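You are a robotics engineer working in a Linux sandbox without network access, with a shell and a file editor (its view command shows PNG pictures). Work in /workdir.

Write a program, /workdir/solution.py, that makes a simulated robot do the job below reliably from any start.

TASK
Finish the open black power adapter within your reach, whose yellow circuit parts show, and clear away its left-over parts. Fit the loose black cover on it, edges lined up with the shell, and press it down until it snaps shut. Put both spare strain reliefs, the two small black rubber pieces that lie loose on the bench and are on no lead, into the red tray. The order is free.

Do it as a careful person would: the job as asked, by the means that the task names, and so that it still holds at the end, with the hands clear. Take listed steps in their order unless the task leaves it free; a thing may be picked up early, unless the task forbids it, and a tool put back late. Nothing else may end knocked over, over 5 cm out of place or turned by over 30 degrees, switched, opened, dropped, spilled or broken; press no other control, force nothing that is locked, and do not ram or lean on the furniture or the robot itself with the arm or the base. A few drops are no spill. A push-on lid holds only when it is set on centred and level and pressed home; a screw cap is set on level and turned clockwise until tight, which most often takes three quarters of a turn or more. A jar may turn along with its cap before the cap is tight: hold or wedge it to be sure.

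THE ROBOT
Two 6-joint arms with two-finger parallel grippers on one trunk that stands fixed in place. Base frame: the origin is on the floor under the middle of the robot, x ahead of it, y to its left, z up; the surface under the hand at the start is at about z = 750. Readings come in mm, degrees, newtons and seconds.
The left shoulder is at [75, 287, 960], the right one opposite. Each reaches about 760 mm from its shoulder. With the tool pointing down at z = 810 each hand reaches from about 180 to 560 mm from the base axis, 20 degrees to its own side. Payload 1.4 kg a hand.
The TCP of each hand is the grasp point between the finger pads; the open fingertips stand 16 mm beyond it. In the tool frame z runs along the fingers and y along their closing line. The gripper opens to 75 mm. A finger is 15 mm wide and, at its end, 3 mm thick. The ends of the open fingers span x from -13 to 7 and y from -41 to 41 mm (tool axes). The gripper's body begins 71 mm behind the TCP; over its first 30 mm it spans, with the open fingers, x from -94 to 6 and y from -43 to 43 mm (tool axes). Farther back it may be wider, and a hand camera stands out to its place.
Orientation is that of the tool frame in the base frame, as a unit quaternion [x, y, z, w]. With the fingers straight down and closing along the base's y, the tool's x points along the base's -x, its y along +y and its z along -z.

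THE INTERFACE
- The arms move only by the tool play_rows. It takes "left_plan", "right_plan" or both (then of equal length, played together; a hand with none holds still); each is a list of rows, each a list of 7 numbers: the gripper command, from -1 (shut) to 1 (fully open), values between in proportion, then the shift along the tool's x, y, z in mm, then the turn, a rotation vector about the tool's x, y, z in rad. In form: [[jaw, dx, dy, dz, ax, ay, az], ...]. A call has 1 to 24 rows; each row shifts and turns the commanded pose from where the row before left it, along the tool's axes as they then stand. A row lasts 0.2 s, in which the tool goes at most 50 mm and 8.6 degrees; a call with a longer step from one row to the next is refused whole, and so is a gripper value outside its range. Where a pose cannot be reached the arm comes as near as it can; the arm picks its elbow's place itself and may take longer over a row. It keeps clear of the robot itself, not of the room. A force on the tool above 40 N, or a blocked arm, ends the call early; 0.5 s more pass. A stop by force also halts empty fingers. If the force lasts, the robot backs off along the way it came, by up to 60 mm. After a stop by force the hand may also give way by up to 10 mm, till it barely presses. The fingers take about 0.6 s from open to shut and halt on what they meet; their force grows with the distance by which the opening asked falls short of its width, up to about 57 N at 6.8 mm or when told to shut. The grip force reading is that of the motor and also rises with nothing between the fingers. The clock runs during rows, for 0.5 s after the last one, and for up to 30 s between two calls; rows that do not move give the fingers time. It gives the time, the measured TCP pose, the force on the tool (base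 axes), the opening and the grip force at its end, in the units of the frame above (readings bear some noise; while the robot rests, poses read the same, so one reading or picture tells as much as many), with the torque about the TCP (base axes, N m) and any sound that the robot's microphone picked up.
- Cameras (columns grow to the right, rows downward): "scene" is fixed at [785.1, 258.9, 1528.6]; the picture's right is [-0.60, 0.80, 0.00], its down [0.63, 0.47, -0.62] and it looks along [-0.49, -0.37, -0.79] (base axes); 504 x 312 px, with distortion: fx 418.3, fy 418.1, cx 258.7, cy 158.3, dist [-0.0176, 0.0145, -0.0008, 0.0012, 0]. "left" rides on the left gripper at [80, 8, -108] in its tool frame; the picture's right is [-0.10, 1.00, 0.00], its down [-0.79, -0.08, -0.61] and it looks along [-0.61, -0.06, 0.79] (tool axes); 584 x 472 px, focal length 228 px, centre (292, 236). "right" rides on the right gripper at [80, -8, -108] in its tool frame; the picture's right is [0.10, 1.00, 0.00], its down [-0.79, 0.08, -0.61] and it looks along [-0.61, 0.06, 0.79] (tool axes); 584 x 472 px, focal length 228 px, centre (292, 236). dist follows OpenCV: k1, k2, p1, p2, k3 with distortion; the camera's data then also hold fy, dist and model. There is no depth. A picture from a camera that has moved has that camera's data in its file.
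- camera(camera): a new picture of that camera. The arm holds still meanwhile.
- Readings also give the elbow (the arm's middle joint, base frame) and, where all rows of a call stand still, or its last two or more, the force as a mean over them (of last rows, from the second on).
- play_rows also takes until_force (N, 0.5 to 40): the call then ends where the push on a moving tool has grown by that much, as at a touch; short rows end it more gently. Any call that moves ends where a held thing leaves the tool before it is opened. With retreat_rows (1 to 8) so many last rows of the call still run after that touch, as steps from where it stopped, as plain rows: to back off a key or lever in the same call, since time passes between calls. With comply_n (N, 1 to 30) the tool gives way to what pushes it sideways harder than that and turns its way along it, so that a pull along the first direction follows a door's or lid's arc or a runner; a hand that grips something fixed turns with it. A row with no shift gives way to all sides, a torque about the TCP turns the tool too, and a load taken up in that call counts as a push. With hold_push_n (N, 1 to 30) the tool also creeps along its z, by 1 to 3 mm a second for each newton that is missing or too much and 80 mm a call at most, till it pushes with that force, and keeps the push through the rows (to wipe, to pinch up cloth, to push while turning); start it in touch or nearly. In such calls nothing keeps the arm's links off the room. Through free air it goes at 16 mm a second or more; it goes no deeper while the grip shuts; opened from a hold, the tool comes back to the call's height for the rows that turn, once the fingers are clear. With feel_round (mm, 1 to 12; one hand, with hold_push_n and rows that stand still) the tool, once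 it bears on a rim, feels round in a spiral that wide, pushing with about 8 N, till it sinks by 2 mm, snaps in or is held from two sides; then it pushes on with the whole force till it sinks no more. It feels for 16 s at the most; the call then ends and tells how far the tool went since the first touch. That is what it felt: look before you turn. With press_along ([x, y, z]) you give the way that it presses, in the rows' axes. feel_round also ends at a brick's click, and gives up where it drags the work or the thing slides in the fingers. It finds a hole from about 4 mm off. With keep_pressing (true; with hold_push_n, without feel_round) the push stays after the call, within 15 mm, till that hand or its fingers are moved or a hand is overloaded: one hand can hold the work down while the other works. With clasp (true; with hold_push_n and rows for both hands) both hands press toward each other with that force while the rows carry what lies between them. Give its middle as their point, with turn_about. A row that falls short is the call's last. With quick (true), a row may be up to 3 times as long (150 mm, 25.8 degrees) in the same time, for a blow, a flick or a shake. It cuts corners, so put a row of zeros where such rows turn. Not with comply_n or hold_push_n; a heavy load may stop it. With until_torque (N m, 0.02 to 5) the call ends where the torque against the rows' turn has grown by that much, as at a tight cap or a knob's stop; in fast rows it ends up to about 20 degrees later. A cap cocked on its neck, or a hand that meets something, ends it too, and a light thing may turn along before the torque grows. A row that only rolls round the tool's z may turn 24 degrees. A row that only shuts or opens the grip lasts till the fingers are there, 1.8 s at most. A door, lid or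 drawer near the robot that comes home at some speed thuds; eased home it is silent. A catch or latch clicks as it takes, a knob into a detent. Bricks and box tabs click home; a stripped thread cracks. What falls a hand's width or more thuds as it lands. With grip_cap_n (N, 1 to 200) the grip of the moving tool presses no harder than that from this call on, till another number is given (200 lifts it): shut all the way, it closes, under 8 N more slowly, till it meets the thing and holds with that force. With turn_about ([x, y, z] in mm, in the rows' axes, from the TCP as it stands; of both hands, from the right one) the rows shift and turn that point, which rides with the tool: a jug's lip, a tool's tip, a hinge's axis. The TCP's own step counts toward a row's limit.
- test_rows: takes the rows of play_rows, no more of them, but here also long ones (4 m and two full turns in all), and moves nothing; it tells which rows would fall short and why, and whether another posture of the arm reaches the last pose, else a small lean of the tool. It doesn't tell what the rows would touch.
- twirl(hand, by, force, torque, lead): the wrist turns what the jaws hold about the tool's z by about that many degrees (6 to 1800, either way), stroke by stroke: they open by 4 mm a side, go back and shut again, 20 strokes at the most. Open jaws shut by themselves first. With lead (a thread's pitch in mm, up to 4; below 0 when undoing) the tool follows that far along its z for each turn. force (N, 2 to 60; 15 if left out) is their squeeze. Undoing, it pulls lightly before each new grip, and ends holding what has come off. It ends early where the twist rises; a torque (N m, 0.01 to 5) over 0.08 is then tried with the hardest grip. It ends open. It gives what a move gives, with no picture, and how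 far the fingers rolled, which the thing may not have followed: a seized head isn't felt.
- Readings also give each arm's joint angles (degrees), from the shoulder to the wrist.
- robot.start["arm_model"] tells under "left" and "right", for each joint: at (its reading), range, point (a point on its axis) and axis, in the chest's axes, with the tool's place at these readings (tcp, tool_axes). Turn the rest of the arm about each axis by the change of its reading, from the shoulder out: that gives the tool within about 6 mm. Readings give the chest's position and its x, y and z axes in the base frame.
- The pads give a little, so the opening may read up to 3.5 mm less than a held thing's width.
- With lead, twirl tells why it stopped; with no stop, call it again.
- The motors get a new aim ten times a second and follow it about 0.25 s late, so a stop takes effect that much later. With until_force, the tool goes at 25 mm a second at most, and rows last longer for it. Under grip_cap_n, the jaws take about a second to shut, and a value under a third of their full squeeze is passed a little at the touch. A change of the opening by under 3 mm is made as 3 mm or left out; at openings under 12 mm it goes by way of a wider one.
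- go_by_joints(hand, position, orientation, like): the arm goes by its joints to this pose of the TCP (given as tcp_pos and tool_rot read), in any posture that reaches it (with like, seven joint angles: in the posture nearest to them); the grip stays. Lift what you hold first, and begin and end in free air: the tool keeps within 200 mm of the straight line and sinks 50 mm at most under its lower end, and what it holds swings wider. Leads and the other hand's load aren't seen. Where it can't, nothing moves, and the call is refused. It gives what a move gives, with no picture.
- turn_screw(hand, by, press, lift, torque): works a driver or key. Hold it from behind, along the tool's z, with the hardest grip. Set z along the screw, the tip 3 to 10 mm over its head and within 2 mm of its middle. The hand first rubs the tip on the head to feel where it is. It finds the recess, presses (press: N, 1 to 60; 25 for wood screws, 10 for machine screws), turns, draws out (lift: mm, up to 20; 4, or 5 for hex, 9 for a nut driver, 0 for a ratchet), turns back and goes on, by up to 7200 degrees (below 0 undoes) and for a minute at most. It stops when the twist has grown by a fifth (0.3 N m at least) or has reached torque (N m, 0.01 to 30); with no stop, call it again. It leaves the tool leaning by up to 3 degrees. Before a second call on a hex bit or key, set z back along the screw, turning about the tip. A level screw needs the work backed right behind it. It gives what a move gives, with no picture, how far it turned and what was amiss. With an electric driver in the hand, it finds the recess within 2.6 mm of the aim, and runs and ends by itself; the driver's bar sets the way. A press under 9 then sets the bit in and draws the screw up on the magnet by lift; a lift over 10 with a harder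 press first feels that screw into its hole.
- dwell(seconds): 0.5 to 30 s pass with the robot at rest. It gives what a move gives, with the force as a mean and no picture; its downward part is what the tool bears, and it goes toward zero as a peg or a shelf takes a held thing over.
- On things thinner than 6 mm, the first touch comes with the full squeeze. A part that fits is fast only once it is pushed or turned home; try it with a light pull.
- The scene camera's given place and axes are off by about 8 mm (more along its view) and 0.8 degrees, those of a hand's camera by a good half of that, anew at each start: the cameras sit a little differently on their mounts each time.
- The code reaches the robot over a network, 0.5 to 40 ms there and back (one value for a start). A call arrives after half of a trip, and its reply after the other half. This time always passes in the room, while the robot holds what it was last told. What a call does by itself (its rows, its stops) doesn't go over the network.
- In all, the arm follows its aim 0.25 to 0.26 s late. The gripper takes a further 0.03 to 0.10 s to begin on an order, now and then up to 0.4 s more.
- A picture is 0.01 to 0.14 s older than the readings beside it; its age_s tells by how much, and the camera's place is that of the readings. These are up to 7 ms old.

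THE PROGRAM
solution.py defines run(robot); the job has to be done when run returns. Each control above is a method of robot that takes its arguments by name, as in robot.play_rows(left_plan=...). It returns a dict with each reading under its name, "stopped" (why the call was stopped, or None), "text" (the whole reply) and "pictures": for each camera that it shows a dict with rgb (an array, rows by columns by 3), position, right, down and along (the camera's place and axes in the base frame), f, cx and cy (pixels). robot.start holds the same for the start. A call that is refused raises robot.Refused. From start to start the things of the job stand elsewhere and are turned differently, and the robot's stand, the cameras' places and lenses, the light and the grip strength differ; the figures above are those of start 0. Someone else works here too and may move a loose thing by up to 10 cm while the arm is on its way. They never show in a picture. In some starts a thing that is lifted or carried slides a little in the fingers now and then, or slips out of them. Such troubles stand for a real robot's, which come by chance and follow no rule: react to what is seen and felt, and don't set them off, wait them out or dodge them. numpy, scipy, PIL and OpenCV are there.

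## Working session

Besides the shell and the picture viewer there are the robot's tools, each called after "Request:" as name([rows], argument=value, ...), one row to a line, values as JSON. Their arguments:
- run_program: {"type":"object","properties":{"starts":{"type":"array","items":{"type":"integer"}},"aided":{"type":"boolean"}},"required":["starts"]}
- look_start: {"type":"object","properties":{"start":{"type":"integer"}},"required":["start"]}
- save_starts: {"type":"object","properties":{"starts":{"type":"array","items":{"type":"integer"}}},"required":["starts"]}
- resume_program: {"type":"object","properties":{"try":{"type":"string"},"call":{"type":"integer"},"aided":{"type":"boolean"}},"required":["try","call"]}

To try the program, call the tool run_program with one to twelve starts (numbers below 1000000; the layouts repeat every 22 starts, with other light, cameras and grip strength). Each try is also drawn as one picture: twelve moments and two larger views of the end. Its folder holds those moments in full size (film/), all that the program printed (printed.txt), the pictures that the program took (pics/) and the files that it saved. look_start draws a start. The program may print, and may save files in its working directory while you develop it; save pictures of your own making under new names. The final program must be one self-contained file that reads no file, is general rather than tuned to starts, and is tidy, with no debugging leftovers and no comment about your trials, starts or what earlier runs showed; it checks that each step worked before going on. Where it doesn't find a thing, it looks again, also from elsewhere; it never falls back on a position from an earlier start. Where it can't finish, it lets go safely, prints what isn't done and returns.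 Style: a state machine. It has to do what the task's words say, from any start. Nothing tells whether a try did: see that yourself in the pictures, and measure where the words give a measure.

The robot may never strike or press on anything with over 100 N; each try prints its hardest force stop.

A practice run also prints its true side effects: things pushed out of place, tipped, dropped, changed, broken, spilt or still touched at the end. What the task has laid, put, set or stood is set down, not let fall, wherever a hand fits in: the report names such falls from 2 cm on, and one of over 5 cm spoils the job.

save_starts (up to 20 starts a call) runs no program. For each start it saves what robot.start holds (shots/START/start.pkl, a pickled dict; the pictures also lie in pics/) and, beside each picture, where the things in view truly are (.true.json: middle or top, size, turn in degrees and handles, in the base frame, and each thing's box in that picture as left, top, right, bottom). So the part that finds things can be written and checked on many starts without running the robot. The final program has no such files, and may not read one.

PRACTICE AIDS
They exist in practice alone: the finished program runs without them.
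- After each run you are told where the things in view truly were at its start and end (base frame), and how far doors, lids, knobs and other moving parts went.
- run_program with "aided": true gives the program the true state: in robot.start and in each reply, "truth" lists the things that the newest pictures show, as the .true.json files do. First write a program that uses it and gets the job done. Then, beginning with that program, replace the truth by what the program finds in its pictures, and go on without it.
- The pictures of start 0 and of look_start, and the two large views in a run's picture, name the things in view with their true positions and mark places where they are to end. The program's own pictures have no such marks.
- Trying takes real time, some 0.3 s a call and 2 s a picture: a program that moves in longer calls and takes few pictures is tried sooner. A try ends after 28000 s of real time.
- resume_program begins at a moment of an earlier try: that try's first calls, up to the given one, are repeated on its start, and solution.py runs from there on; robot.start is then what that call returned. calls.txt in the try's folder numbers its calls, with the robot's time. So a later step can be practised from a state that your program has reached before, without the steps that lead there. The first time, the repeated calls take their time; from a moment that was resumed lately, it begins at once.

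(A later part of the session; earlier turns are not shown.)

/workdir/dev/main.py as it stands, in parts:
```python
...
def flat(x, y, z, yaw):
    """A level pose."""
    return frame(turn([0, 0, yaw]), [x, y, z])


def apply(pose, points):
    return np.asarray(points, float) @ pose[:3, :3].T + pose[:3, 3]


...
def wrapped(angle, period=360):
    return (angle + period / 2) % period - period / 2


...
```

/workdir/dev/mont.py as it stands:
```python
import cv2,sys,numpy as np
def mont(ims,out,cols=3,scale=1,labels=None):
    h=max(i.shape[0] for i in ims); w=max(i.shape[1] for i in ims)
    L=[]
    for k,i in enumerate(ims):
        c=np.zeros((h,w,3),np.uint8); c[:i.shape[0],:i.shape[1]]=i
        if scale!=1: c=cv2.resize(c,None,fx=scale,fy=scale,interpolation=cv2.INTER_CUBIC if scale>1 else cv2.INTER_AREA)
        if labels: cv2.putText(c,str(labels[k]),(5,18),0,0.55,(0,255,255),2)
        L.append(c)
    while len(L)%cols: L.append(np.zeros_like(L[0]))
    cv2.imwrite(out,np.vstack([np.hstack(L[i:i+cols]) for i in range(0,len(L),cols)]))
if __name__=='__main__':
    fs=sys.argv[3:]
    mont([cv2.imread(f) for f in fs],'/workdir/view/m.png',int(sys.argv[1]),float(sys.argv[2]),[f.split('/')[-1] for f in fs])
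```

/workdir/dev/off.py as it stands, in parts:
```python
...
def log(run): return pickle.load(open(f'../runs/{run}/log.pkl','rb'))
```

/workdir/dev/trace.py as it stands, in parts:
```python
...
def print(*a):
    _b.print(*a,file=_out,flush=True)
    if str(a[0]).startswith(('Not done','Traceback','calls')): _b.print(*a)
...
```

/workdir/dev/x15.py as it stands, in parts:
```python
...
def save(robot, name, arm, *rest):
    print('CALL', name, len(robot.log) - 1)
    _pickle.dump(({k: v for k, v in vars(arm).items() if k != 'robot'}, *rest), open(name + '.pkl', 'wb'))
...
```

```bash
cd /workdir; for s in 264 266 267 268 269 270 271 274 275; do echo "--- $s"; grep -E "on shell|== (slide|press|lay|seat)|below True" runs/094_start$s/trace.txt | awk '/below True/{l=$0; next} {if(l!="" && $0 ~ /on shell/){print substr(l,1,70); l=""} print}' | cut -c1-125 | head -24; done
```

```text
--- 264
== seat_cover #114
  #134 below True rel [ 1.1  0.6 26.8  0.1 -0.5  0.1] shell (-17.4 -1.
  #137 on shell [ 0.  -0.  19.5 -0.5  0.7  0. ] truth [-0.   0.  19.5] yaw 0 tilt 1 | adapter [489.0, 14.0] -133 0
  #164 on shell [ 0.   0.  19.1 -0.5  0.4  0. ] truth [-0.   0.  19.5] yaw 0 tilt 1 | adapter [489.0, 14.0] -133 0
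== press_cover #164
  #196 on shell [ 0.  -0.  17.5  0.3 -0.2  0. ] truth [-0.   0.  18.5] yaw 0 tilt 0 | adapter [489.0, 14.0] -133 0
--- 266
== seat_cover #89
  #105 below True rel [ 0.8 -0.6 27.5 -0.1 -0.  -0. ] shell (-17.2 22.
  #108 on shell [ 1.  -0.7 21.8 -2.7 -3.  -0. ] truth [-1.4  0.  22.5] yaw 0 tilt 4 | adapter [489.0, 13.0] -133 0
  #139 on shell [ 1.8  1.4 21.   4.5 -3.6  0. ] truth [-0.7  0.7 20.5] yaw 0 tilt 3 | adapter [488.0, 13.0] -133 0
== slide_cover #139
  #173 on shell [ 0.   0.  18.6  0.  -1.8  0. ] truth [ 1.4 -0.  19.5] yaw 0 tilt 0 | adapter [493.0, 9.0] -133 0
  #205 on shell [ 0.   0.  18.5  1.2 -0.1  0. ] truth [-0.   0.  19.5] yaw 0 tilt 0 | adapter [493.0, 8.0] -133 0
== press_cover #205
  #243 on shell [ 0.  -0.  17.1 -0.1 -0.3 -0. ] truth [-0.   0.  18.5] yaw 0 tilt 0 | adapter [494.0, 8.0] -133 0
--- 267
== seat_cover #108
  #119 below True rel [ 0.6  0.  26.2  0.1 -0.4 -0. ] shell (-17.8 -16
  #122 on shell [ 0.  -0.  19.2  0.3  0.  -0. ] truth [ 0.   0.  19.5] yaw 0 tilt 0 | adapter [487.0, 13.0] -131 0
  #142 on shell [ 0.   0.  18.9 -0.1 -0.  -0. ] truth [ 0.   0.  19.5] yaw 0 tilt 0 | adapter [487.0, 13.0] -131 0
== press_cover #142
  #176 on shell [-0.   0.  17.6 -0.1  0.   0. ] truth [ 0.   0.  18.5] yaw 0 tilt 0 | adapter [487.0, 13.0] -131 0
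--- 268
== lay_cover_aside #64
== seat_cover #120
  #131 below True rel [ 0.9 -0.3 27.1 -0.1 -0.1 -0.1] shell (-16.7 60.
  #134 on shell [ 0.9  0.2 21.1 -0.2 -3.2  0.3] truth [ 0.   0.  20.5] yaw 0 tilt 3 | adapter [453.0, 49.0] -133 0
  #156 on shell [ 0.   0.  19.2  0.1 -0.3  0. ] truth [ 0.   0.  19.5] yaw 0 tilt 0 | adapter [453.0, 49.0] -133 0
== press_cover #156
  #185 on shell [ 0.   0.  18.   0.3  0.  -0. ] truth [-0.   0.  18.5] yaw 0 tilt 0 | adapter [454.0, 49.0] -133 0
--- 269
== seat_cover #91
  #116 below True rel [ 0.4  0.1 26.2 -0.4 -0.1 -0. ] shell (-18.0 -11
  #119 on shell [ 0.3 -0.6 22.6 -0.5 -1.4 -0.2] truth [-0.7 -0.7 23.5] yaw 0 tilt 1 | adapter [489.0, 14.0] -133 0
  #142 on shell [ 1.6 -0.5 20.  -2.8  1.1 -0. ] truth [ 0.7  0.7 20.5] yaw 0 tilt 3 | adapter [489.0, 14.0] -133 0
== slide_cover #142
  #171 on shell [ 0.   0.  18.9 -0.6  0.7  0. ] truth [-0.   0.  19.5] yaw 0 tilt 1 | adapter [494.0, 10.0] -133 0
  #203 on shell [-0.   0.  18.5  0.8  0.4 -0. ] truth [ 0.7  0.7 19.5] yaw 0 tilt 0 | adapter [493.0, 10.0] -133 0
== press_cover #203
  #236 on shell [-0.   0.  17.   0.  -0.1  0. ] truth [-0.   0.  18.5] yaw 0 tilt 0 | adapter [494.0, 10.0] -133 0
--- 270
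== seat_cover #93
  #119 below True rel [ 1.4  0.2 27.6  0.2 -0.4  0. ] shell (-18.2 96.
  #122 on shell [ 1.4  0.1 20.9 -2.4 -3.1 -0.1] truth [-1.4  0.  22.5] yaw 0 tilt 4 | adapter [489.0, 84.0] -133 0
  #155 on shell [ 1.7 -0.8 20.5 -3.4 -2.9 -0.1] truth [-1.4  0.  22.5] yaw 0 tilt 4 | adapter [489.0, 84.0] -133 0
== slide_cover #155
  #187 on shell [ 0.   0.  17.6 -0.1 -0.1 -0. ] truth [ 0.7 -0.7 19.5] yaw 0 tilt 0 | adapter [492.0, 81.0] -135 0
  #213 on shell [ 0.   0.  17.5 -0.9 -0.4 -0. ] truth [ 0.   0.  19.5] yaw 0 tilt 0 | adapter [491.0, 80.0] -135 0
== press_cover #213
  #244 on shell [ 0.   0.  16.1 -0.2 -0.1 -0. ] truth [ 0.   0.  18.5] yaw 0 tilt 0 | adapter [491.0, 80.0] -135 0
--- 271
== seat_cover #92
  #112 below True rel [ 0.8 -0.2 27.5 -0.2 -0.2 -0. ] shell (-17.2 -90
  #115 on shell [ 0.9 -1.  20.4 -0.1 -3.4 -0.2] truth [-0.7 -0.7 20.5] yaw 0 tilt 3 | adapter [489.0, -57.0] -133 0
  #130 on shell [ 0.   0.  18.5 -0.4 -0.2 -0. ] truth [-0.   0.  19.5] yaw 0 tilt 0 | adapter [489.0, -57.0] -133 0
== press_cover #130
  #164 on shell [ 0.   0.  18.2  0.2 -0.2  0. ] truth [ 0.   0.  19.5] yaw 0 tilt 0 | adapter [491.0, -59.0] -133 0
--- 274
== seat_cover #93
  #113 below True rel [ 0.6 -0.3 26.8  0.  -0.1  0. ] shell (-17.3 11.
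  #116 on shell [ 0.7 -0.2 22.5 -0.4 -1.2 -0.2] truth [-0.  -1.4 23.5] yaw 0 tilt 1 | adapter [489.0, 14.0] -133 0
  #151 on shell [ 0.8  0.  21.7 -3.5 -3.  -0.1] truth [-0.7  0.7 22.5] yaw 0 tilt 4 | adapter [488.0, 13.0] -133 0
== slide_cover #151
  #201 on shell [ 0.   0.  18.5 -0.  -0.5 -0. ] truth [ 0.7  0.7 19.5] yaw 0 tilt 0 | adapter [493.0, 9.0] -133 0
  #222 on shell [ 0.   0.  18.4 -1.  -0.5 -0. ] truth [-0.   0.  19.5] yaw 0 tilt 0 | adapter [492.0, 8.0] -133 0
== press_cover #222
  #262 on shell [ 0.  -0.  17.  -1.2 -0.3 -0. ] truth [-0.   0.  18.5] yaw 0 tilt 0 | adapter [494.0, 6.0] -133 0
--- 275
== seat_cover #88
  #97 below True rel [ 1.1 -0.  26.1  0.  -0.1 -0. ] shell (-17.3 108.
  #100 on shell [ 1.4  0.9 20.5  0.2 -3.7  0.1] truth [-0.7 -0.7 20.5] yaw 0 tilt 3 | adapter [489.0, 84.0] -133 0
  #127 on shell [ 1.6 -0.6 20.6  0.1 -3.5 -0.1] truth [ 0.   0.  20.5] yaw 0 tilt 3 | adapter [489.0, 85.0] -133 0
== slide_cover #127
  #160 on shell [-0.   0.  18.7  0.3 -0.5  0. ] truth [-0.   0.  19.5] yaw 0 tilt 0 | adapter [490.0, 83.0] -133 0
  #184 on shell [ 0.   0.  18.7 -0.4 -0.6 -0. ] truth [-0.   0.  19.5] yaw 0 tilt 0 | adapter [490.0, 84.0] -133 0
== press_cover #184
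  #216 on shell [ 0.   0.  17.4  0.1 -0.2  0. ] truth [-0.   0.  18.5] yaw 0 tilt 0 | adapter [490.0, 84.0] -133 0
```

```bash
cd /workdir; cat dev/trace.py; cat dev/t87.py; cat dev/t65.py; cat dev/off.py
```

```text
# ---- development only
import os as _os
def P(p): return np.r_[p[:3,3], Rotation.from_matrix(p[:3,:3]).as_rotvec(degrees=True)]
def F(p): return '(%.1f %.1f %.1f y%.1f)' % (*p[:3,3], yaw_of(p)) if p is not None else None
def _truth(job):
    for n,k,r in job.robot.log[::-1]:
        if r.get('truth'): return r['truth']
    return []
def _wire(job):
    T=_truth(job); a=[u for u in T if u['name']=='closed power adapter']
    for t in T:
        if t['name']=='output wire' and a:
            return np.int32(apply(inv(flat(*a[0]['centre'][:2], 756, a[0]['yaw'] + 90)), t['corners']).round()).tolist()
_last={}
def _wrap(cls,name,show):
    f=getattr(cls,name)
    def g(self,*a,**k):
        r=f(self,*a,**k); t=show(self,r,*a)
        if t: print(t)
        return r
    g.__name__=name; setattr(cls,name,g)
def _state(name):
    f=getattr(Job,name)
    def g(self):
        print('== %s #%d' % (name,len(self.robot.log)-1))
        _pickle.dump((name,{k:v for k,v in vars(self).items() if k not in('robot','left','right','views','ground','working')}|{'_w':self.working.side},[{k:v for k,v in vars(a).items() if k!='robot'} for a in self.arms]),open('state%d.pkl'%(len(self.robot.log)-1),'wb'))
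        return f(self)
    g.__name__=name; setattr(Job,name,g)
for _n in 'find_adapter approach_shell gauge_height tuck_wire slide_cover grip_cover line_up_cover check_seat seat_cover lay_cover_aside square_cover press_cover check_cover check_tray find_relief grip_relief place_relief drag_cover hand_over'.split():
    if hasattr(Job,_n): _state(_n)
_VIEWS=[]
def _keep(self,v):
    v.tool,v.opening,v.side,v.call=self.pose,self.opening,self.side,len(self.robot.log)-1
    d={k:x for k,x in vars(v).items() if k not in('warmth','lightness')}; d['rgb']=np.float16(v.rgb); _VIEWS.append(d); _last['view']=d
    return None if v.placed else '  unplaced #%d'%v.call
_wrap(Arm,'look',_keep)
_wrap(Arm,'calibrate',lambda s,r,v:'  mount %s %s'%(s.calibrated,between(s.nominal_mount,s.mount)[:3]))
_wrap(Arm,'gauge',lambda s,r:'  gauge %s %.1f'%(r,s.overrating))
_wrap(Arm,'creep',lambda s,r,p,*a:None if r else '  creep failed %s F%.1f'%(between(s.pose,p),s.force[2]))
_wrap(Arm,'feel_down',lambda s,r,*a:'  feel %s tip z %.1f'%(r,apply(s.pose,[6,0,16])[2]))
_wrap(Arm,'set_opening',lambda s,r,w:'  grip %.1f'%s.opening if w==0 and s.opening>1 else None)
def _shell(s,r,v,*a):
    _last['view']['shell']=s.shell; _last['view']['wire']=_wire(s)
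    if not r: return '  no shell #%d'%v.call
    if s.left.pose[2,3]<BOARD_Z+70 and not s.left.holding: return '  shell %s tip %s wire %.2f %s'%(F(s.shell),apply(inv(s.shell)@s.left.pose,[6,-37.5,16]),wire_contrast(v,s.shell),(_wire(s) or ['?'])[0::3])
_wrap(Job,'see_shell',_shell)
_wrap(Job,'see_cover',lambda s,r,v:None if r else '  no cover #%d'%v.call)
def _on(s,r,v):
    _last['view']['shell']=s.shell
    if r: _last['view']['held']=inv(s.left.pose)@s.cover
    return '  #%d on shell %s truth %s'%(v.call,P(inv(s.shell)@s.cover) if r else None,true_rel(s))
_wrap(Job,'see_cover_on_shell',_on)
_wrap(Job,'see_leaning_cover',lambda s,r,v:r and '  #%d leaning %s truth %s'%(v.call,P(inv(s.shell)@s.cover),true_rel(s)))
_wrap(Job,'follow_cover',lambda s,r,v:'  #%d follow %s %s truth %s'%(v.call,r,P(inv(s.shell)@s.cover),true_rel(s)))
def _held(s,r,v):
    _last['view']['shell']=s.shell; _last['view']['held']=s.held
    return '  #%d below %s rel %s shell %s'%(v.call,r,P(inv(s.shell)@s.left.pose@s.held),F(s.shell))
_wrap(Job,'see_shell_below',_held)
def _held2(s,r,v):
    _last['view']['shell']=s.shell; _last['view']['held']=s.held
    return None if r else '  #%d held not seen'%v.call
_wrap(Job,'see_held_cover',_held2)
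def true_rel(job):
    T={t['name']:t for t in _truth(job)}; a=T.get('closed power adapter'); k=T.get('adapter cover')
    if not (a and k): return None
    return '%s yaw %d tilt %d | adapter %s %d %d'%(apply(inv(flat(*a['centre'][:2],765.5,a['yaw']+90)),k['centre']),k['yaw']-a['yaw'],k['tilt'],a['centre'][:2],a['yaw'],a['tilt'])
def _after(s,r):
    s.robot.camera(camera='left'); return '  after %s'%true_rel(s)

_wrap(Job,'grip_cover',lambda s,r:'  seeming %s'%P(s.shell))
def _tray(s,r,v):
    if 'view' in _last and getattr(v,'call',0): _last['view']['tray']=s.tray
    return None if r else '  no tray'
_wrap(Job,'see_tray',_tray)
_wrap(Job,'look_at_relief',lambda s,r,*a:'  relief %s %s %s'%(r,F(s.relief),s.working.side))
_wrap(Job,'follow_relief',lambda s,r,v,reach:(_last['view'].update(relief=s.relief,pose=v.pose),None)[1] or ('  #%d bottom %s clear %.1f in hand %s'%(v.call,r,s.working.clearance,apply(inv(flat(*apply(s.working.pose,[6,0,16]),yaw_of(s.working.pose)+180)),s.relief[:3,3])[:2]) if reach==6 else None))
_pg=plan_grip
def plan_grip(*a):
    g=_pg(*a); print('  plan',g[0] is not None and 'lean %d open %d skew %d'%(tilt_of(g[0]),g[1],wrapped(g[2]-yaw_of(a[2])))); return g
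_fr=fit_relief
def fit_relief(view,spot,reach=None):
    r=_fr(view,spot,reach or 5)
    if reach: print('  refit %s c%d s%.2f'%(F(r[0]),r[1],r[2]))
    return r
_ri=reliefs_in
def reliefs_in(view,tray):
    r=_ri(view,tray); print('  tray %s has %s'%(F(tray),np.int32(r).tolist())); return r
_run0=run
import builtins as _b
_out=open('trace.txt','w')
def print(*a):
    _b.print(*a,file=_out,flush=True)
    if str(a[0]).startswith(('Not done','Traceback','calls')): _b.print(*a)
def run(robot):
    try: _run0(robot)
    finally:
        _pickle.dump(_VIEWS,open('views.pkl','wb')); print('calls',len(robot.log),'pictures',len(_VIEWS))
from off import *
ims=[];lab=[]
for a in sys.argv[1:]:
    run,c=a.split(':'); v=[v for v in load_views(run) if v.call==int(c)][0]
    cov=v.tool@v.held
    im,sl=zoom(v,apply(cov,box((-62,56),(-36,36),(-18,22))),4,1.8,2); draw(im,v,COVER,cov,sc=4); ims.append(im[sl]); lab.append(a+' %.2f'%fit_shape(v,COVER,cov,np.full(6,.01))[1])
mont(ims,'../view/m.png',3,1.0,lab)
from off import *
ims=[];lab=[]
for a in sys.argv[1:]:
    run,c=a.split(':'); v=[v for v in load_views(run) if v.call==int(c)][0]
    im,sl=zoom(v,apply(v.shell,box((-60,56),(-34,34),(0,42))),4,1.8,2); ims.append(im[sl]); lab.append(a)
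mont(ims,'../view/m.png',2,1.0,lab)
from main import *
import pickle,json,time,sys
from mont import mont
np.set_printoptions(precision=1,suppress=True,linewidth=200)
class R: pass
def true_bench(T):
    B=flat(0,0,0,-45); ad=[t['centre'] for t in T if t['name']=='closed power adapter'][0]
    return flat((apply(inv(B),ad)[0]+16.2)*2**.5,0,0,-45)
def tpose(T,name,B):
    return [np.r_[apply(inv(B),t['centre']),wrapped(t['yaw']+90+45,360),t['tilt']] for t in T if t['name']==name]
def start_views(s):
    r=R(); r.start=pickle.load(open(f'../shots/{s}/start.pkl','rb'))
    arms=[Arm(r,h) for h in ('left','right')]
    T=[t for c in ('scene','left','right') for t in json.load(open(f'../shots/{s}/pics/000_{c}.true.json'))['things']]
    T=list({(t['name'],tuple(t['centre'])):t for t in T}.values())
    B=find_bench(View(r.start['pictures']['scene'],white_balance(r.start['pictures']['scene'])),[a.view_of(r.start['pictures'][a.side]) for a in arms])
    for a in arms: a.use_bench(B)
    return B,T,[a.place(a.view_of(r.start['pictures'][a.side])) for a in arms]+[scene_view(r.start['pictures']['scene'],B)]
def old_views(run):
    L=pickle.load(open(f'../runs/{run}/log.pkl','rb')); r=R(); r.start=L[0][2]
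    arms={h:Arm(r,h) for h in ('left','right')}; T=r.start['truth']
    B=true_bench(T)
    for a in arms.values(): a.use_bench(B)
    out=[]
    for t,k,rep in L:
        if t=='shot':
            a=arms[k[0]]; a.note(rep); v=a.place(a.view_of(rep['pictures'][k[0]])); v.tag=k; v.error=a.error; out.append(v)
    return B,T,out
def bgr(x): return np.clip(x,0,255).astype(np.uint8)[:,:,::-1].copy()
def draw(im,v,shape,pose,col=(255,0,255),sc=1,hidden=0):
    p,_=outline(v,shape,pose); px=v.project(apply(pose,p))
    for q in px[v.shows(px,hidden)]: cv2.circle(im,tuple(np.round((q+.5)*sc-.5).astype(int)),0,col,-1)
def P(p): return np.r_[p[:3,3], Rotation.from_matrix(p[:3,:3]).as_rotvec(degrees=True)]
def run_views(run, side='left', pre=None, mount=None):
    """all pictures of one arm in a logged run, placed"""
    L=pickle.load(open(f'../runs/{run}/log.pkl','rb'))
    if pre: L=pickle.load(open(f'../runs/{pre[0]}/log.pkl','rb'))[:pre[1]+1]+L[1:]
    r=R(); r.start=L[0][2]; arms=[Arm(r,h) for h in ('left','right')]; pics=r.start['pictures']
    B=find_bench(View(pics['scene']),[a.view_of(pics[a.side]) for a in arms]); a=arms[side=='right']; a.use_bench(B)
    out=[a.place(a.view_of(pics[side]))]; out[0].call=0
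    for i,(n,k,rep) in enumerate(L[1:],1):
        if n!='camera': a.note(rep)
        elif k['camera']==side:
            v=a.place(a.view_of(rep['pictures'][side])); v.call=i; v.tool=a.pose; v.opening=a.opening; v.error=a.error; out.append(v)
            if len(out)==4: a.mount=fit_mount(out,a.nominal_mount,a.opening)[0]
    return B,out
def line(im,v,pts,col,sc):
    px=(v.project(pts)+.5)*sc-.5
    for q in px: cv2.circle(im,tuple(np.round(q).astype(int)),1,col,-1)
def dense(ring,n=3.):
    out=[]
    for a,b in zip(ring,np.roll(ring,-1,0)):
        k=max(1,int(norm(b-a)/n)); out+=[a+(b-a)*t/k for t in range(k)]
    return np.array(out)
def zoom(v,pts,sc,gain=1.5,pad=8):
    px=v.project(pts); lo=np.maximum(px.min(0)-pad,0).astype(int); hi=(px.max(0)+pad).astype(int)
    im=cv2.resize(bgr(255*(v.rgb/255*gain)**.8),None,fx=sc,fy=sc,interpolation=cv2.INTER_CUBIC)
    return im,np.s_[lo[1]*sc:hi[1]*sc,lo[0]*sc:hi[0]*sc]
def saved_views(run):
    bench,TB,T,D=pickle.load(open(f'../runs/{run}/views.pkl','rb')); W=[]
    for d in D:
        v=View.__new__(View); vars(v).update(d); W.append(v)
    return bench,TB,T,W
def load_views(run):
    W=[]
    for d in pickle.load(open(f'../runs/{run}/views.pkl','rb')):
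        v=View(dict(rgb=d['rgb'],f=1,cx=0,cy=0,right=[1,0,0],down=[0,1,0],along=[0,0,1],position=[0,0,0])); vars(v).update({k:x for k,x in d.items() if k not in('rgb','gain')}); v.rgb=np.float32(d['rgb']); v.regain(d.get('gain',1)); W.append(v)
    return W
def load_state(run,call):
    name,J,A=pickle.load(open(f'../runs/{run}/state{call}.pkl','rb')); arms=[]
    for d in A:
        a=Arm.__new__(Arm); vars(a).update(d); arms.append(a)
    return J,arms
def log(run): return pickle.load(open(f'../runs/{run}/log.pkl','rb'))
```

```bash
cd /workdir/dev; python t65.py 094_start265:130 094_start265:152 094_start265:182 094_start265:213 094_start265:250 094_start265:369; ls ../runs/094_start265 | head -30; ls ../runs/094_start265/film | head -20
```

```text
calls.txt
film
film.png
log.pkl
pics
printed.txt
solution.py
state1005.pkl
state1006.pkl
state102.pkl
state1028.pkl
state1056.pkl
state1060.pkl
state1064.pkl
state1066.pkl
state1084.pkl
state11.pkl
state1149.pkl
state1183.pkl
state1184.pkl
state1196.pkl
state1236.pkl
state1237.pkl
state1251.pkl
state1268.pkl
state1272.pkl
state1276.pkl
state129.pkl
state130.pkl
state1325.pkl
00_0s.png
01_46s.png
02_112s.png
03_175s.png
04_277s.png
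05_423s.png
06_646s.png
07_795s.png
08_979s.png
09_1204s.png
10_1583s.png
11_1778s.png
```

View /workdir/view/m.png

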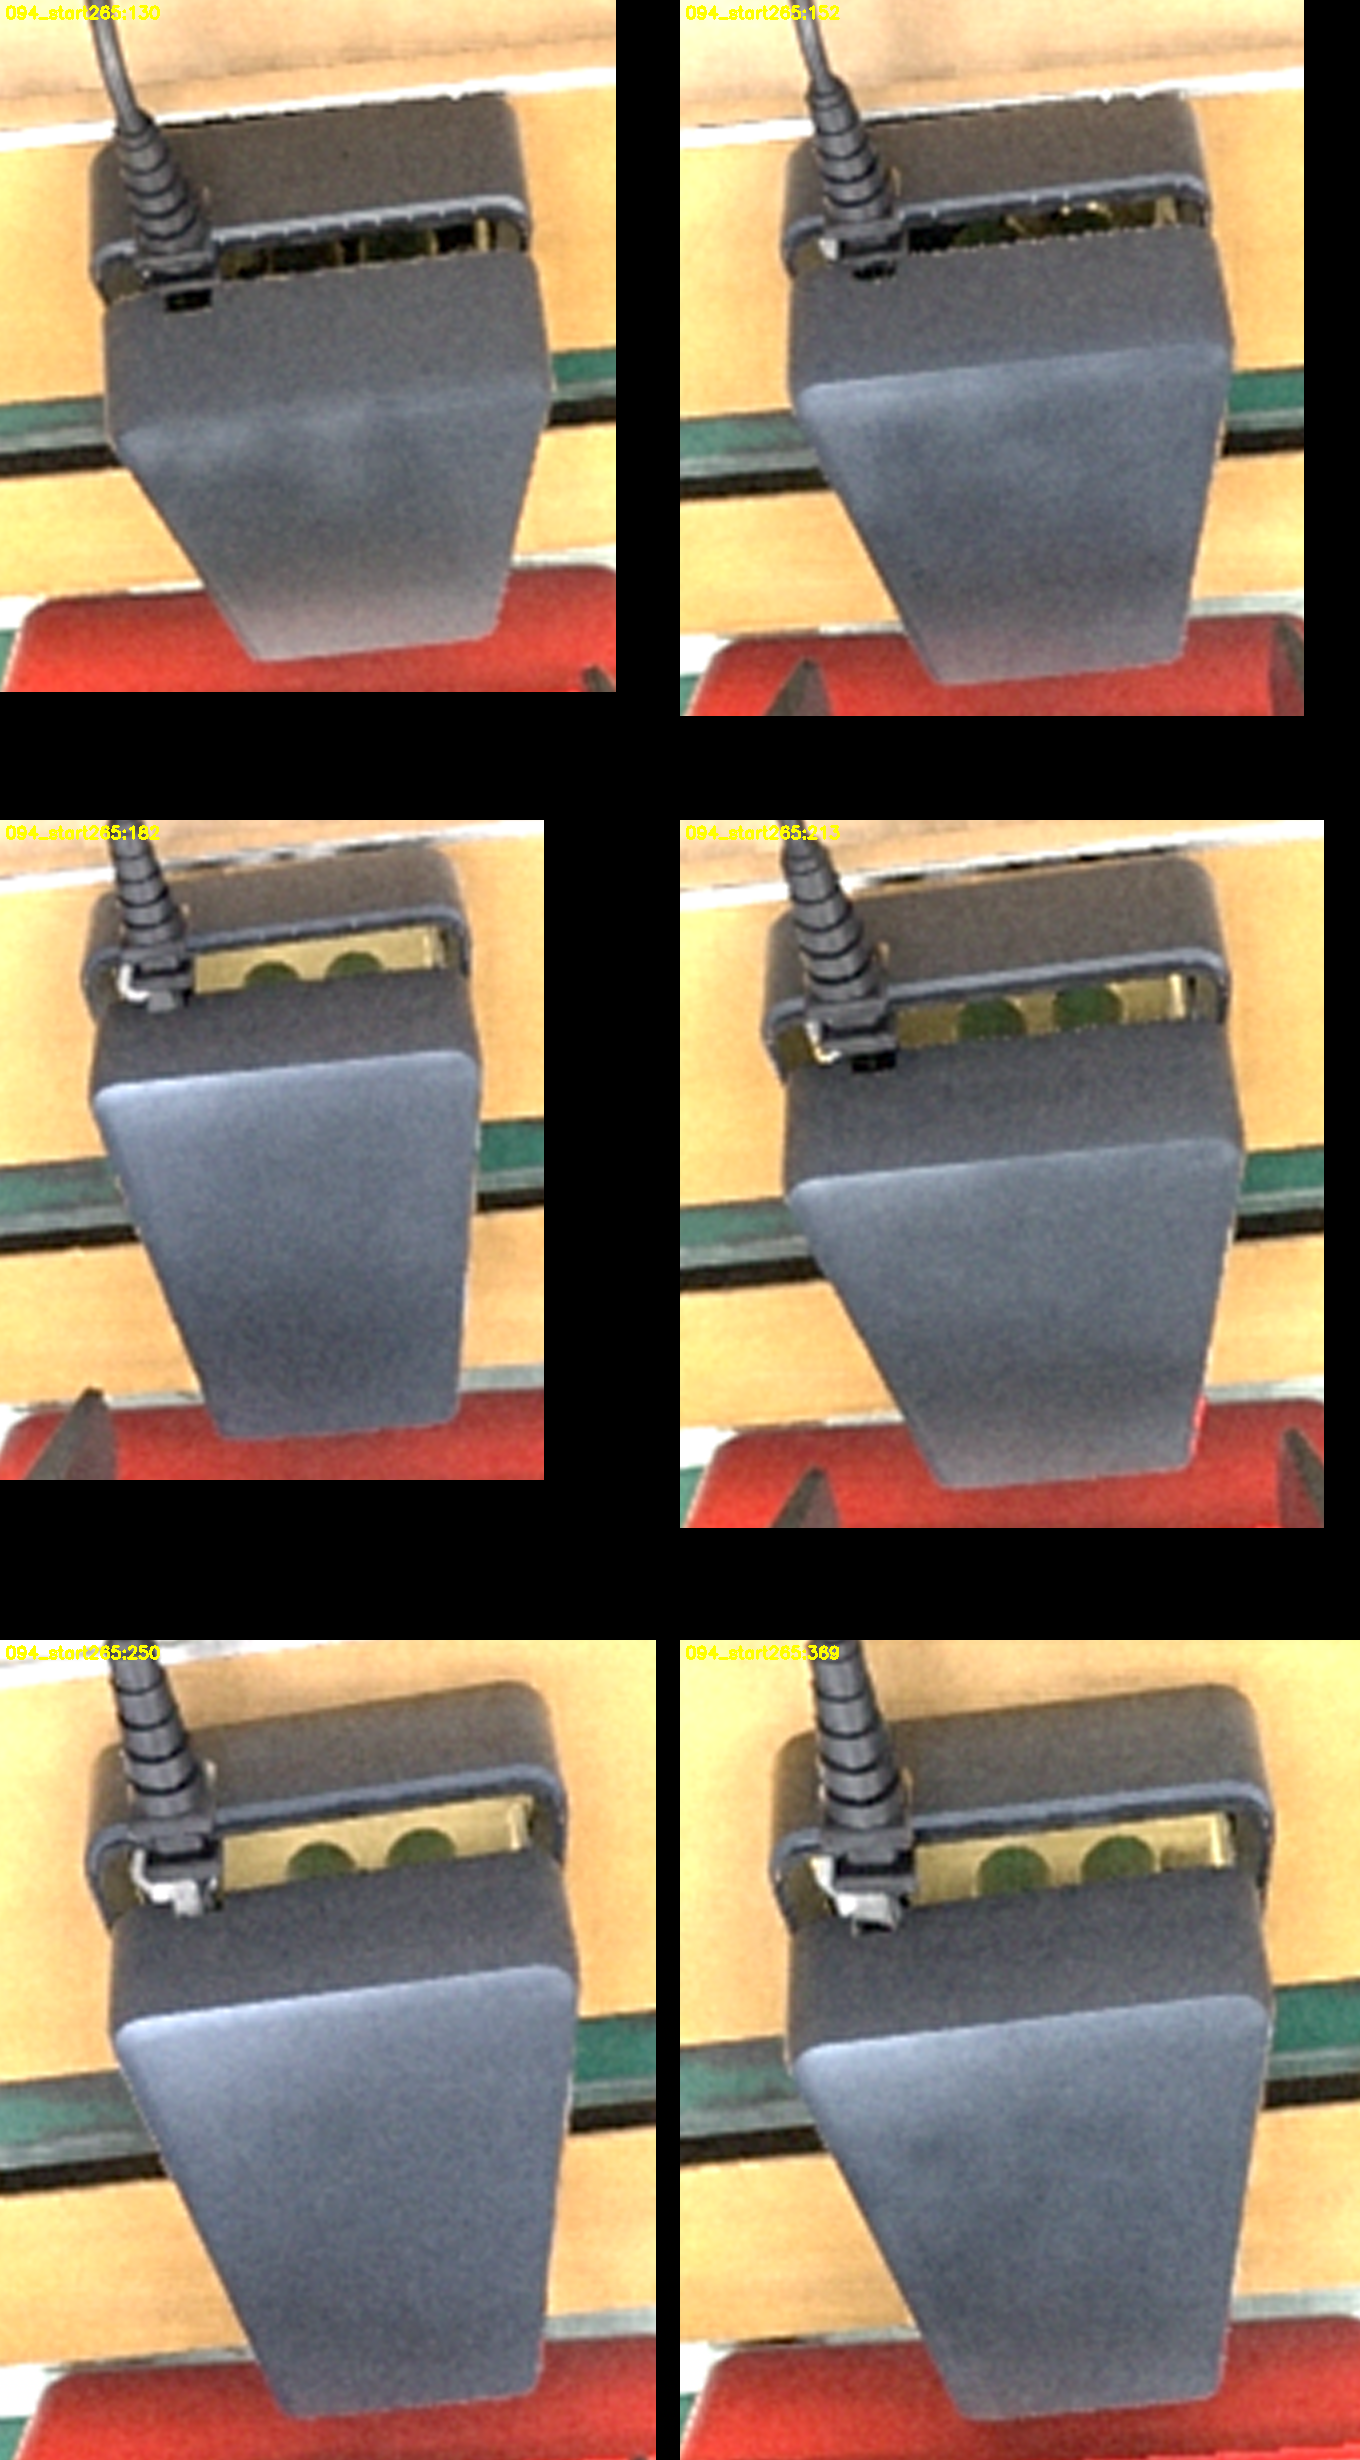

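```bash
cd /workdir/dev; python t65.py 094_start265:50 094_start265:438 094_start265:531 094_start265:577 094_start265:795 094_start265:957; python - <<'E'
from PIL import Image
im=Image.open('../view/m.png'); print(im.size); im.resize((im.width*2//3,im.height*2//3)).save('../view/m.png')
E
```

```text
(1280, 2112)
```

View /workdir/view/m.png

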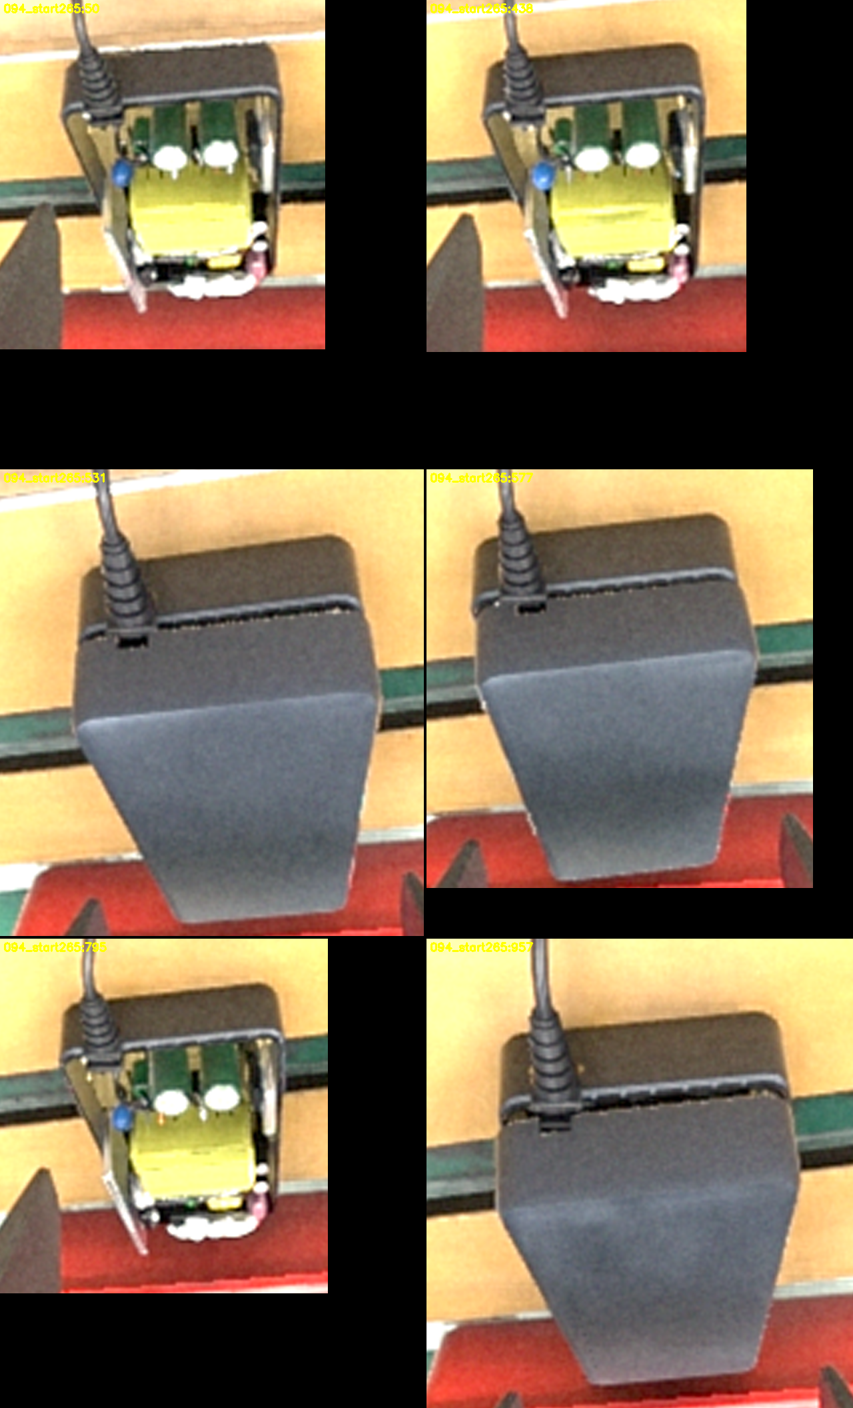

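```bash
cd /workdir/dev; cat > t90.py <<'E'
from off import *
run=sys.argv[1]; L=log(run); last=None
for i,(n,k,r) in enumerate(L):
    T=r.get('truth') if isinstance(r,dict) else None
    if not T or n!='camera': continue
    a=[t for t in T if t['name']=='closed power adapter']
    if not a: continue
    A=flat(*a[0]['centre'][:2],756,a[0]['yaw']+90); out=[]
    for t in T:
        p=apply(inv(A),t['centre'])
        if abs(p[0])<70 and abs(p[1])<40 and t is not a[0] and t['name']!='adapter cover':
            if 'corners' in t and 'wire' in t['name']: out.append('%s %s'%(t['name'][:8],np.int32(apply(inv(A),t['corners']).round()).tolist()))
            else: out.append('%s %s y%d t%s'%(t['name'][:14],np.int32(p.round()).tolist(),wrapped(t.get('yaw',0)-a[0]['yaw'],360),t.get('tilt')))
    s=' | '.join(out)
    if i>=int(sys.argv[2]) and i<=int(sys.argv[3]) and (last is None or i-last>int(sys.argv[4])): print(i,s[:260]); last=i
E
python t90.py 094_start265 0 1250 45; cat ../runs/094_start265/printed.txt | tail -5
```

```text
7 strain relief [-58, -16, 17] y0 t0 | output w [[-33, -24, 19], [-31, -14, 9], [-48, -16, 17], [-40, -28, 22]]
55 output w [[-31, -14, 9], [-34, -7, 22], [-48, -16, 17], [-48, -16, 17]] | strain relief [-58, -16, 17] y0 t0
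102 output w [[-31, -14, 9], [-34, -7, 22], [-48, -16, 17], [-48, -16, 17]] | strain relief [-58, -16, 17] y0 t0
152 strain relief [-58, -16, 18] y0 t0
213 strain relief [-58, -16, 17] y0 t1
273 strain relief [-58, -16, 17] y-3 t1
329 strain relief [-58, -16, 17] y-4 t1
376 strain relief [-58, -16, 17] y-4 t1
432 output w [[-31, -14, 9], [-35, -8, 22], [-49, -16, 18], [-49, -16, 18]] | strain relief [-58, -16, 17] y-4 t1
483 output w [[-31, -14, 9], [-35, -8, 22], [-49, -16, 18], [-49, -16, 18]] | strain relief [-58, -16, 17] y-4 t1
531 strain relief [-58, -16, 17] y-5 t1
577 strain relief [-58, -15, 17] y-5 t1
647 strain relief [-58, -15, 17] y-4 t2
727 strain relief [-58, -15, 18] y-4 t3
789 strain relief [-58, -15, 18] y-4 t4 | output w [[-32, -14, 9], [-34, -8, 22], [-49, -16, 18], [-49, -16, 18]]
848 output w [[-32, -14, 9], [-34, -8, 22], [-49, -16, 18], [-49, -16, 18]] | strain relief [-58, -15, 18] y-4 t4
916 output w [[-32, -14, 9], [-34, -8, 22], [-49, -16, 18], [-49, -16, 18]] | strain relief [-58, -15, 18] y-4 t4
1006 strain relief [-58, -16, 18] y-6 t2
1060 strain relief [-58, -15, 18] y-5 t2 | output w [[-31, -13, 9], [-34, -7, 22], [-48, -15, 18], [-48, -15, 18]]
1115 output w [[-31, -13, 9], [-34, -7, 22], [-48, -15, 18], [-48, -15, 18]] | strain relief [-58, -15, 18] y-5 t2
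1165 output w [[-33, -24, 20], [-32, -15, 9], [-49, -17, 18], [-39, -28, 21]] | strain relief [-58, -16, 18] y-4 t2
1237 strain relief [-58, -16, 17] y-5 t0
Not done: the adapter's cover is not snapped shut.
calls 1523 pictures 142
```

```bash
cd /workdir/dev; cat t81.py; python t81.py 094; cat t88.py; cat t89.py; sed -n 1,158p ../src/d_things.py
```

```text
import re,glob,numpy as np
for f in sorted(glob.glob('/workdir/runs/0[789]*/trace.txt')+glob.glob('/workdir/runs/1*/trace.txt')):
    if f.split('/')[3]<__import__('sys').argv[1]: continue
    L=open(f).read().split('\n'); out=[]; last=None; st=None
    for l in L:
        if l.startswith('=='): prev,st=st,l.split()[1]
        m=re.search(r'below (\w+) rel \[(.*?)\]',l)
        if m: last=(m[1][0],np.array(m[2].split(),float))
        m=re.search(r'truth \[(.*?)\] yaw (-?\d+) tilt (\d+)',l)
        if m and st=='check_cover' and prev=='seat_cover' and last:
            t=np.array(m[1].split(),float); out.append('%s m%.1f t%.1f d%+.1f y%.1f z%.1f'%(last[0],last[1][0],t[0],t[0]-last[1][0],t[1],t[2])); last=None
    if out: print(f.split('/')[3],' | '.join(out))
094_start264 T m1.1 t-0.0 d-1.1 y0.0 z19.5
094_start265 T m0.1 t2.8 d+2.7 y-0.1 z20.5 | T m0.0 t-2.1 d-2.1 y-0.7 z23.5 | T m1.8 t-0.1 d-1.9 y1.4 z21.5 | T m-1.7 t-2.8 d-1.1 y-0.3 z23.5
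094_start266 T m0.8 t-1.4 d-2.2 y0.0 z22.5
094_start267 T m0.6 t0.0 d-0.6 y0.0 z19.5
094_start268 T m0.9 t0.0 d-0.9 y0.0 z20.5
094_start269 T m0.4 t-0.7 d-1.1 y-0.7 z23.5
094_start270 T m1.4 t-1.4 d-2.8 y0.0 z22.5
094_start271 T m0.8 t-0.7 d-1.5 y-0.7 z20.5
094_start272 T m0.4 t0.7 d+0.3 y0.7 z19.5
094_start273 T m0.2 t-0.7 d-0.9 y0.7 z19.5
094_start274 T m0.6 t-0.0 d-0.6 y-1.4 z23.5
094_start275 T m1.1 t-0.7 d-1.8 y-0.7 z20.5
from off import *
import re
D=[]
for run in sys.argv[1:]:
    txt=open(f'../runs/{run}/trace.txt').read(); W={v.call:v for v in load_views(run)}
    states=sorted(int(c) for c in re.findall(r'== \w+ #(\d+)',txt))
    for m in re.finditer(r'#(\d+) on shell (\[.*?\]|None) truth \[(.*?)\] yaw (\S+) tilt (\d+)',txt):
        c=int(m[1]); J,_=load_state(run,max(s for s in states if s<c)); v=W[c]
        D.append((run[4:],c,v,J['shell'],np.r_[np.array(m[3].split(),float),int(m[4]),int(m[5])]))
    del W
pickle.dump(D,open('../view/onshell.pkl','wb')); print(len(D))
from off import *
D=pickle.load(open('../view/onshell.pkl','rb'))
H=((0, 19, [7, 4, 0.5, 0, 0, 1]), (0, 20, [2, 3, 1.5, 1, 2, 1]),(0, 24, [3, 4, 3, 5, 3, 2]), (7, 20, [4, 3, 2, 4, 4, 2]),(-7, 20, [4, 3, 2, 4, 4, 2]))
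def best(v,sh,mode):
    image=v.lightness; hid=0
    if mode>=1: image=np.where(v.silhouette(apply(sh,box((-85,-48),(-38,38),(0,4)))),np.float32(40),image)
    if mode>=2: hid=v.silhouette(apply(sh,box((-58,-46),(-25,25),(10,24))))
    F=[fit_shape(v, COVER, sh @ frame(turn([-2 * a, 0, 0]), [0, a, h]),[3, 3, 3, 3, 3, 2], co,hid,image) for a,h,co in H]
    return max(F,key=lambda f:f[1])
for run,c,v,sh,t in D:
    out=''
    for mode in (0,1,2):
        p,s=best(v,sh,mode); r=P(inv(sh)@p); out+=' | %.2f z%+.1f r%.1f p%.1f x%.1f'%(s,r[2]-t[2],r[3],r[4],r[0])
    print(run[5:],c,'z%.1f t%d'%(t[2],t[4]),out)
# -------------------------------------------------------------- the things

def yellow(rgb):
    r, g, b = np.moveaxis(rgb, -1, 0)
    return (g > 0.85 * r) & (g < 1.2 * r) & (g - b > 0.2 * g) & (g > 110)


def black(rgb):
    r, g, b = np.moveaxis(rgb, -1, 0)
    return (r < 180) & (r - b < 0.2 * r + 8) & (g - (r + b) / 2 < 0.06 * g + 6)


def long_axis(blob):
    """The middle of a blob's least rectangle, the yaw of its long side, and its sides."""
    middle, sides, angle = cv2.minAreaRect(blob.astype(np.float32))
    return np.array(middle), wrapped(angle + 90 * (sides[1] > sides[0]), 180), sorted(sides, reverse=True)


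def within_reach(spot, bench):
    return norm(apply(bench, [*spot[:2], 0])[:2]) < 780


def shell_clutter(view, shell):
    """Pixels at which the circuit parts, the lead and the boards' white face break the shell's outline."""
    parts = box((-46, 48), (-25, 25), (SHELL_HEIGHT, PARTS_HEIGHT))
    lead = box((-74, -48), LEAD_EXIT + np.array([-6.5, 4.5]), (12, 22))
    face = box([BOARDS_NEAR], shell[1, 3] + np.array([-80, 80]), (BENCH_Z, BOARD_Z))
    return view.silhouette(apply(shell, parts), 1) | view.silhouette(apply(shell, lead), 1) | view.silhouette(face, 3)


def rim_offset(view, shell):
    """How far along the shell its near rim, a light line over the even end wall, shows from its place; or None."""
    offsets = np.arange(-12, 8.8, 0.1)
    pixels = view.project(apply(shell, box(NEAR_RIM + offsets, range(-9, 20), [SHELL_HEIGHT])))
    if not view.shows(pixels).all() or not -200 < apply(inv(shell), view.pose[:3, 3])[0] < -80:
        return None
    r, _, b = sample(view.rgb, pixels).T
    grey = np.maximum(b - 2 * np.maximum(r - 1.15 * b, 0), 0)      # low on the circuit board and on the bench
    profile = np.float32([np.percentile(grey.reshape(len(offsets), -1), 25, axis=1)])
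    found = []
    for blur in (1, 1.7):
        model = np.interp(np.arange(-5, 1.8 * blur, 0.1) / blur, (-1.3, -0.2, 0.2, 1.4), (0, 1, 1, -0.4))
        match = cv2.matchTemplate(profile, np.float32([model]), cv2.TM_CCOEFF_NORMED)[0]
        found.append((match.max(), offsets[match.argmax()] + 5))
    match, offset = max(found)
    return offset if match > 0.8 else None


def fit_shell(view, shell, spread, coarse=None, hidden=0):
    """Fit the open shell; spread and coarse are given as x, y, yaw."""
    def fit(pose, steps, first=None):
        steps, first = (None if given is None else np.insert(given, 2, [0, 0, 0]) for given in (steps, first))
        return fit_shape(view, SHELL, pose, steps, first, hidden | shell_clutter(view, pose))

    shell, support = fit(shell, spread, coarse)
    offset = rim_offset(view, shell)
    return (shell, support) if offset is None else fit(shell @ flat(offset, 0, 0, 0), [0, *spread[1:]])


def lies_open(view, shell):
    """Whether the yellow transformer shows in the shell."""
    top = box(TRANSFORMER[0] + np.arange(-9, 10), TRANSFORMER[1] + np.arange(-9, 10), [30])
    pixels = view.project(apply(shell, top))
    return np.mean(yellow(sample(view.rgb, pixels)) & view.shows(pixels)) > 0.15


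def find_shell(view, bench):
    """The open adapter's pose, found by its yellow transformer, or None."""
    tops, rims = TopView(view, BOARD_Z + 30), TopView(view, BOARD_Z + 12)
    case = cv2.GaussianBlur(np.float32(woodiness(rims.rgb) < 0.5) * (rims.rgb[..., 0] < 120), (0, 0), 2)
    band = rounded_box(CASE_LENGTH, CASE_WIDTH, 6, [(0, 3)])[:, :2]
    band = np.vstack([band * share + np.roll(band, 1, axis=0) * (1 - share) for share in np.linspace(0, 1, 9)])
    found = []
    for blob in tops.blobs(opened(closed(yellow(tops.rgb), 3), 11)):
        if not 450 < len(blob) < 2200 or not within_reach(blob.mean(axis=0), bench):
            continue
        poses = [flat(*blob.mean(axis=0), BOARD_Z, yaw) @ flat(-TRANSFORMER[0], -TRANSFORMER[1], 0, 0)
                 for yaw in range(-88, 90, 4)]

        def fit(pose):
            inside, outside = ((band * scale @ pose[:2, :2].T + pose[:2, 3] - rims.origin)[:, ::-1]
                               for scale in (1, [1.25, 1.45]))
            return np.mean(sample(case, inside) - sample(case, outside))

        found.append(fit_shell(view, max(poses, key=fit), [5, 5, 3], [4, 4, 3]))
    return max(found, key=lambda fit: fit[1]) if found else (None, 0.0)


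def wire_contrast(view, shell):
    """How clearly the dark output wire crosses the pale circuit board on its way to the shell's side."""
    lines = box(np.arange(-42, -28, 0.5), range(-21, -16), [19]).reshape(-1, 5, 3)
    light = brightness(sample(view.rgb, view.project(apply(shell, lines))))
    return np.median(cv2.morphologyEx(light, cv2.MORPH_BLACKHAT, np.ones((9, 1), np.uint8))[4:-4].max(axis=0))


def find_cases(view, bench, shape, shell=None):
    """Smooth black boxes of the adapter's size that lie flat on the bench: poses and supports, the best first."""
    top = TopView(view, BOARD_Z + shape[:, 2].max() - 4)
    mask = black(top.rgb)
    if shell is not None:
        mask &= sample(view.silhouette(apply(shell, OPEN_ADAPTER)), top.pixels) == 0
    found = []
    for blob in top.blobs(opened(closed(mask, 3), 37)):
        middle, yaw, _ = long_axis(blob)
        if 2500 < len(blob) < 14000 and within_reach(middle, bench):
            ground = ground_under(flat(*middle, 0, yaw))
            found.append(fit_shape(view, shape, flat(*middle, ground, yaw), [5, 5, 1, 1, 1, 3], [7, 7, 0, 0, 0, 5]))
    return sorted(found, key=lambda fit: -fit[1])


def fit_cover_on(view, shell):
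    """The pose of the cover on the shell, and its support."""
    seam = view.silhouette(apply(shell, box((-58, -46), (-25, 25), (10, 24))))
    foot = view.silhouette(apply(shell, box((-85, -48), (-38, 38), (0, 4))))      # its edge would pass for the cover's
    image = np.where(foot, np.float32(40), view.lightness)
    fits = []
    for aside, height, coarse in ((0, 19, [7, 4, 0.5, 0, 0, 1]), (0, 20, [2, 3, 1.5, 1, 2, 1]), (0, 24, [3, 4, 3, 5, 3, 2]),
                                  (7, 20, [4, 3, 2, 4, 4, 2]), (-7, 20, [4, 3, 2, 4, 4, 2])):
        guess = shell @ frame(turn([-2 * aside, 0, 0]), [0, aside, height])
        fits.append(fit_shape(view, COVER, guess, [3, 3, 3, 3, 3, 2], coarse, seam, image))
    return max(fits, key=lambda fit: fit[1])


def find_leaning_cover(view, shell):
    """The pose of a cover with one long side on the bench and the other on the shell, and its support."""
    fits = [(None, 0.0)]
    for side, roll, y in box((1, -1), (20, 35), (20, 32, 44)):
        guess = shell @ frame(turn([-side * roll, 0, 0]), [0, side * y, roll / 2])
        cover, support = fit_shape(view, COVER, guess, [5, 5, 2, 4, 2, 4], [6, 5, 1.5, 4, 1, 6])
        if abs(angles_of(cover)[2]) > LEANING and abs(apply(cover, COVER)[:, 2].min() - shell[2, 3]) < 4:
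            fits.append((cover, support))
    return max(fits, key=lambda fit: fit[1])


def crowded(cover, shell):
    """Whether the shell stands where a finger has to go to take the cover."""
    room = apply(inv(shell) @ cover, box((-20, 10, 40), (-48, 0, 48), [0]))
    return np.all(abs(room[:, :2]) < [CASE_LENGTH / 2, CASE_WIDTH / 2], axis=1).any()


def find_tray(view, bench):
    """The red tray's pose, and how well its silhouette matches the red patch."""
    top = TopView(view, TRAY_RIM_Z, xs=(-220, 400))
    blobs = [blob for blob in top.blobs(closed(redness(top.rgb) > 0.5, 15))
             if len(blob) > 12000 and within_reach(blob.mean(axis=0), bench)]
    if not blobs:
        return None, 0.0
    middle, yaw, sides = long_axis(blobs[0])
    red = redness(view.rgb)
    fits = []
    # Part of the tray may be out of sight, so each corner of the red patch is tried as one of the tray's.
    for quarter, seen in ((0, sides), (90, sides[::-1])):
        for corner in box((-1, 1), (-1, 1), [0]) * (np.r_[seen, 0] / 2 - TRAY.max(axis=0)):
            tray, _ = fit_shape(view, TRAY, flat(*middle, BENCH_Z, yaw + quarter) @ flat(*corner, 0),
                                [9, 9, 0, 0, 0, 5], [10, 10, 0, 0, 0, 5], image=np.float32(255 - 255 * red))
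            inside, around = (view.silhouette(apply(tray, TRAY), margin) > view.hidden for margin in (0, 30))
            fits.append((tray, np.sum(inside & (red > 0.5)) / (np.sum(inside | around & (red > 0.5)) + 1)))
    return max(fits, key=lambda fit: fit[1])
```

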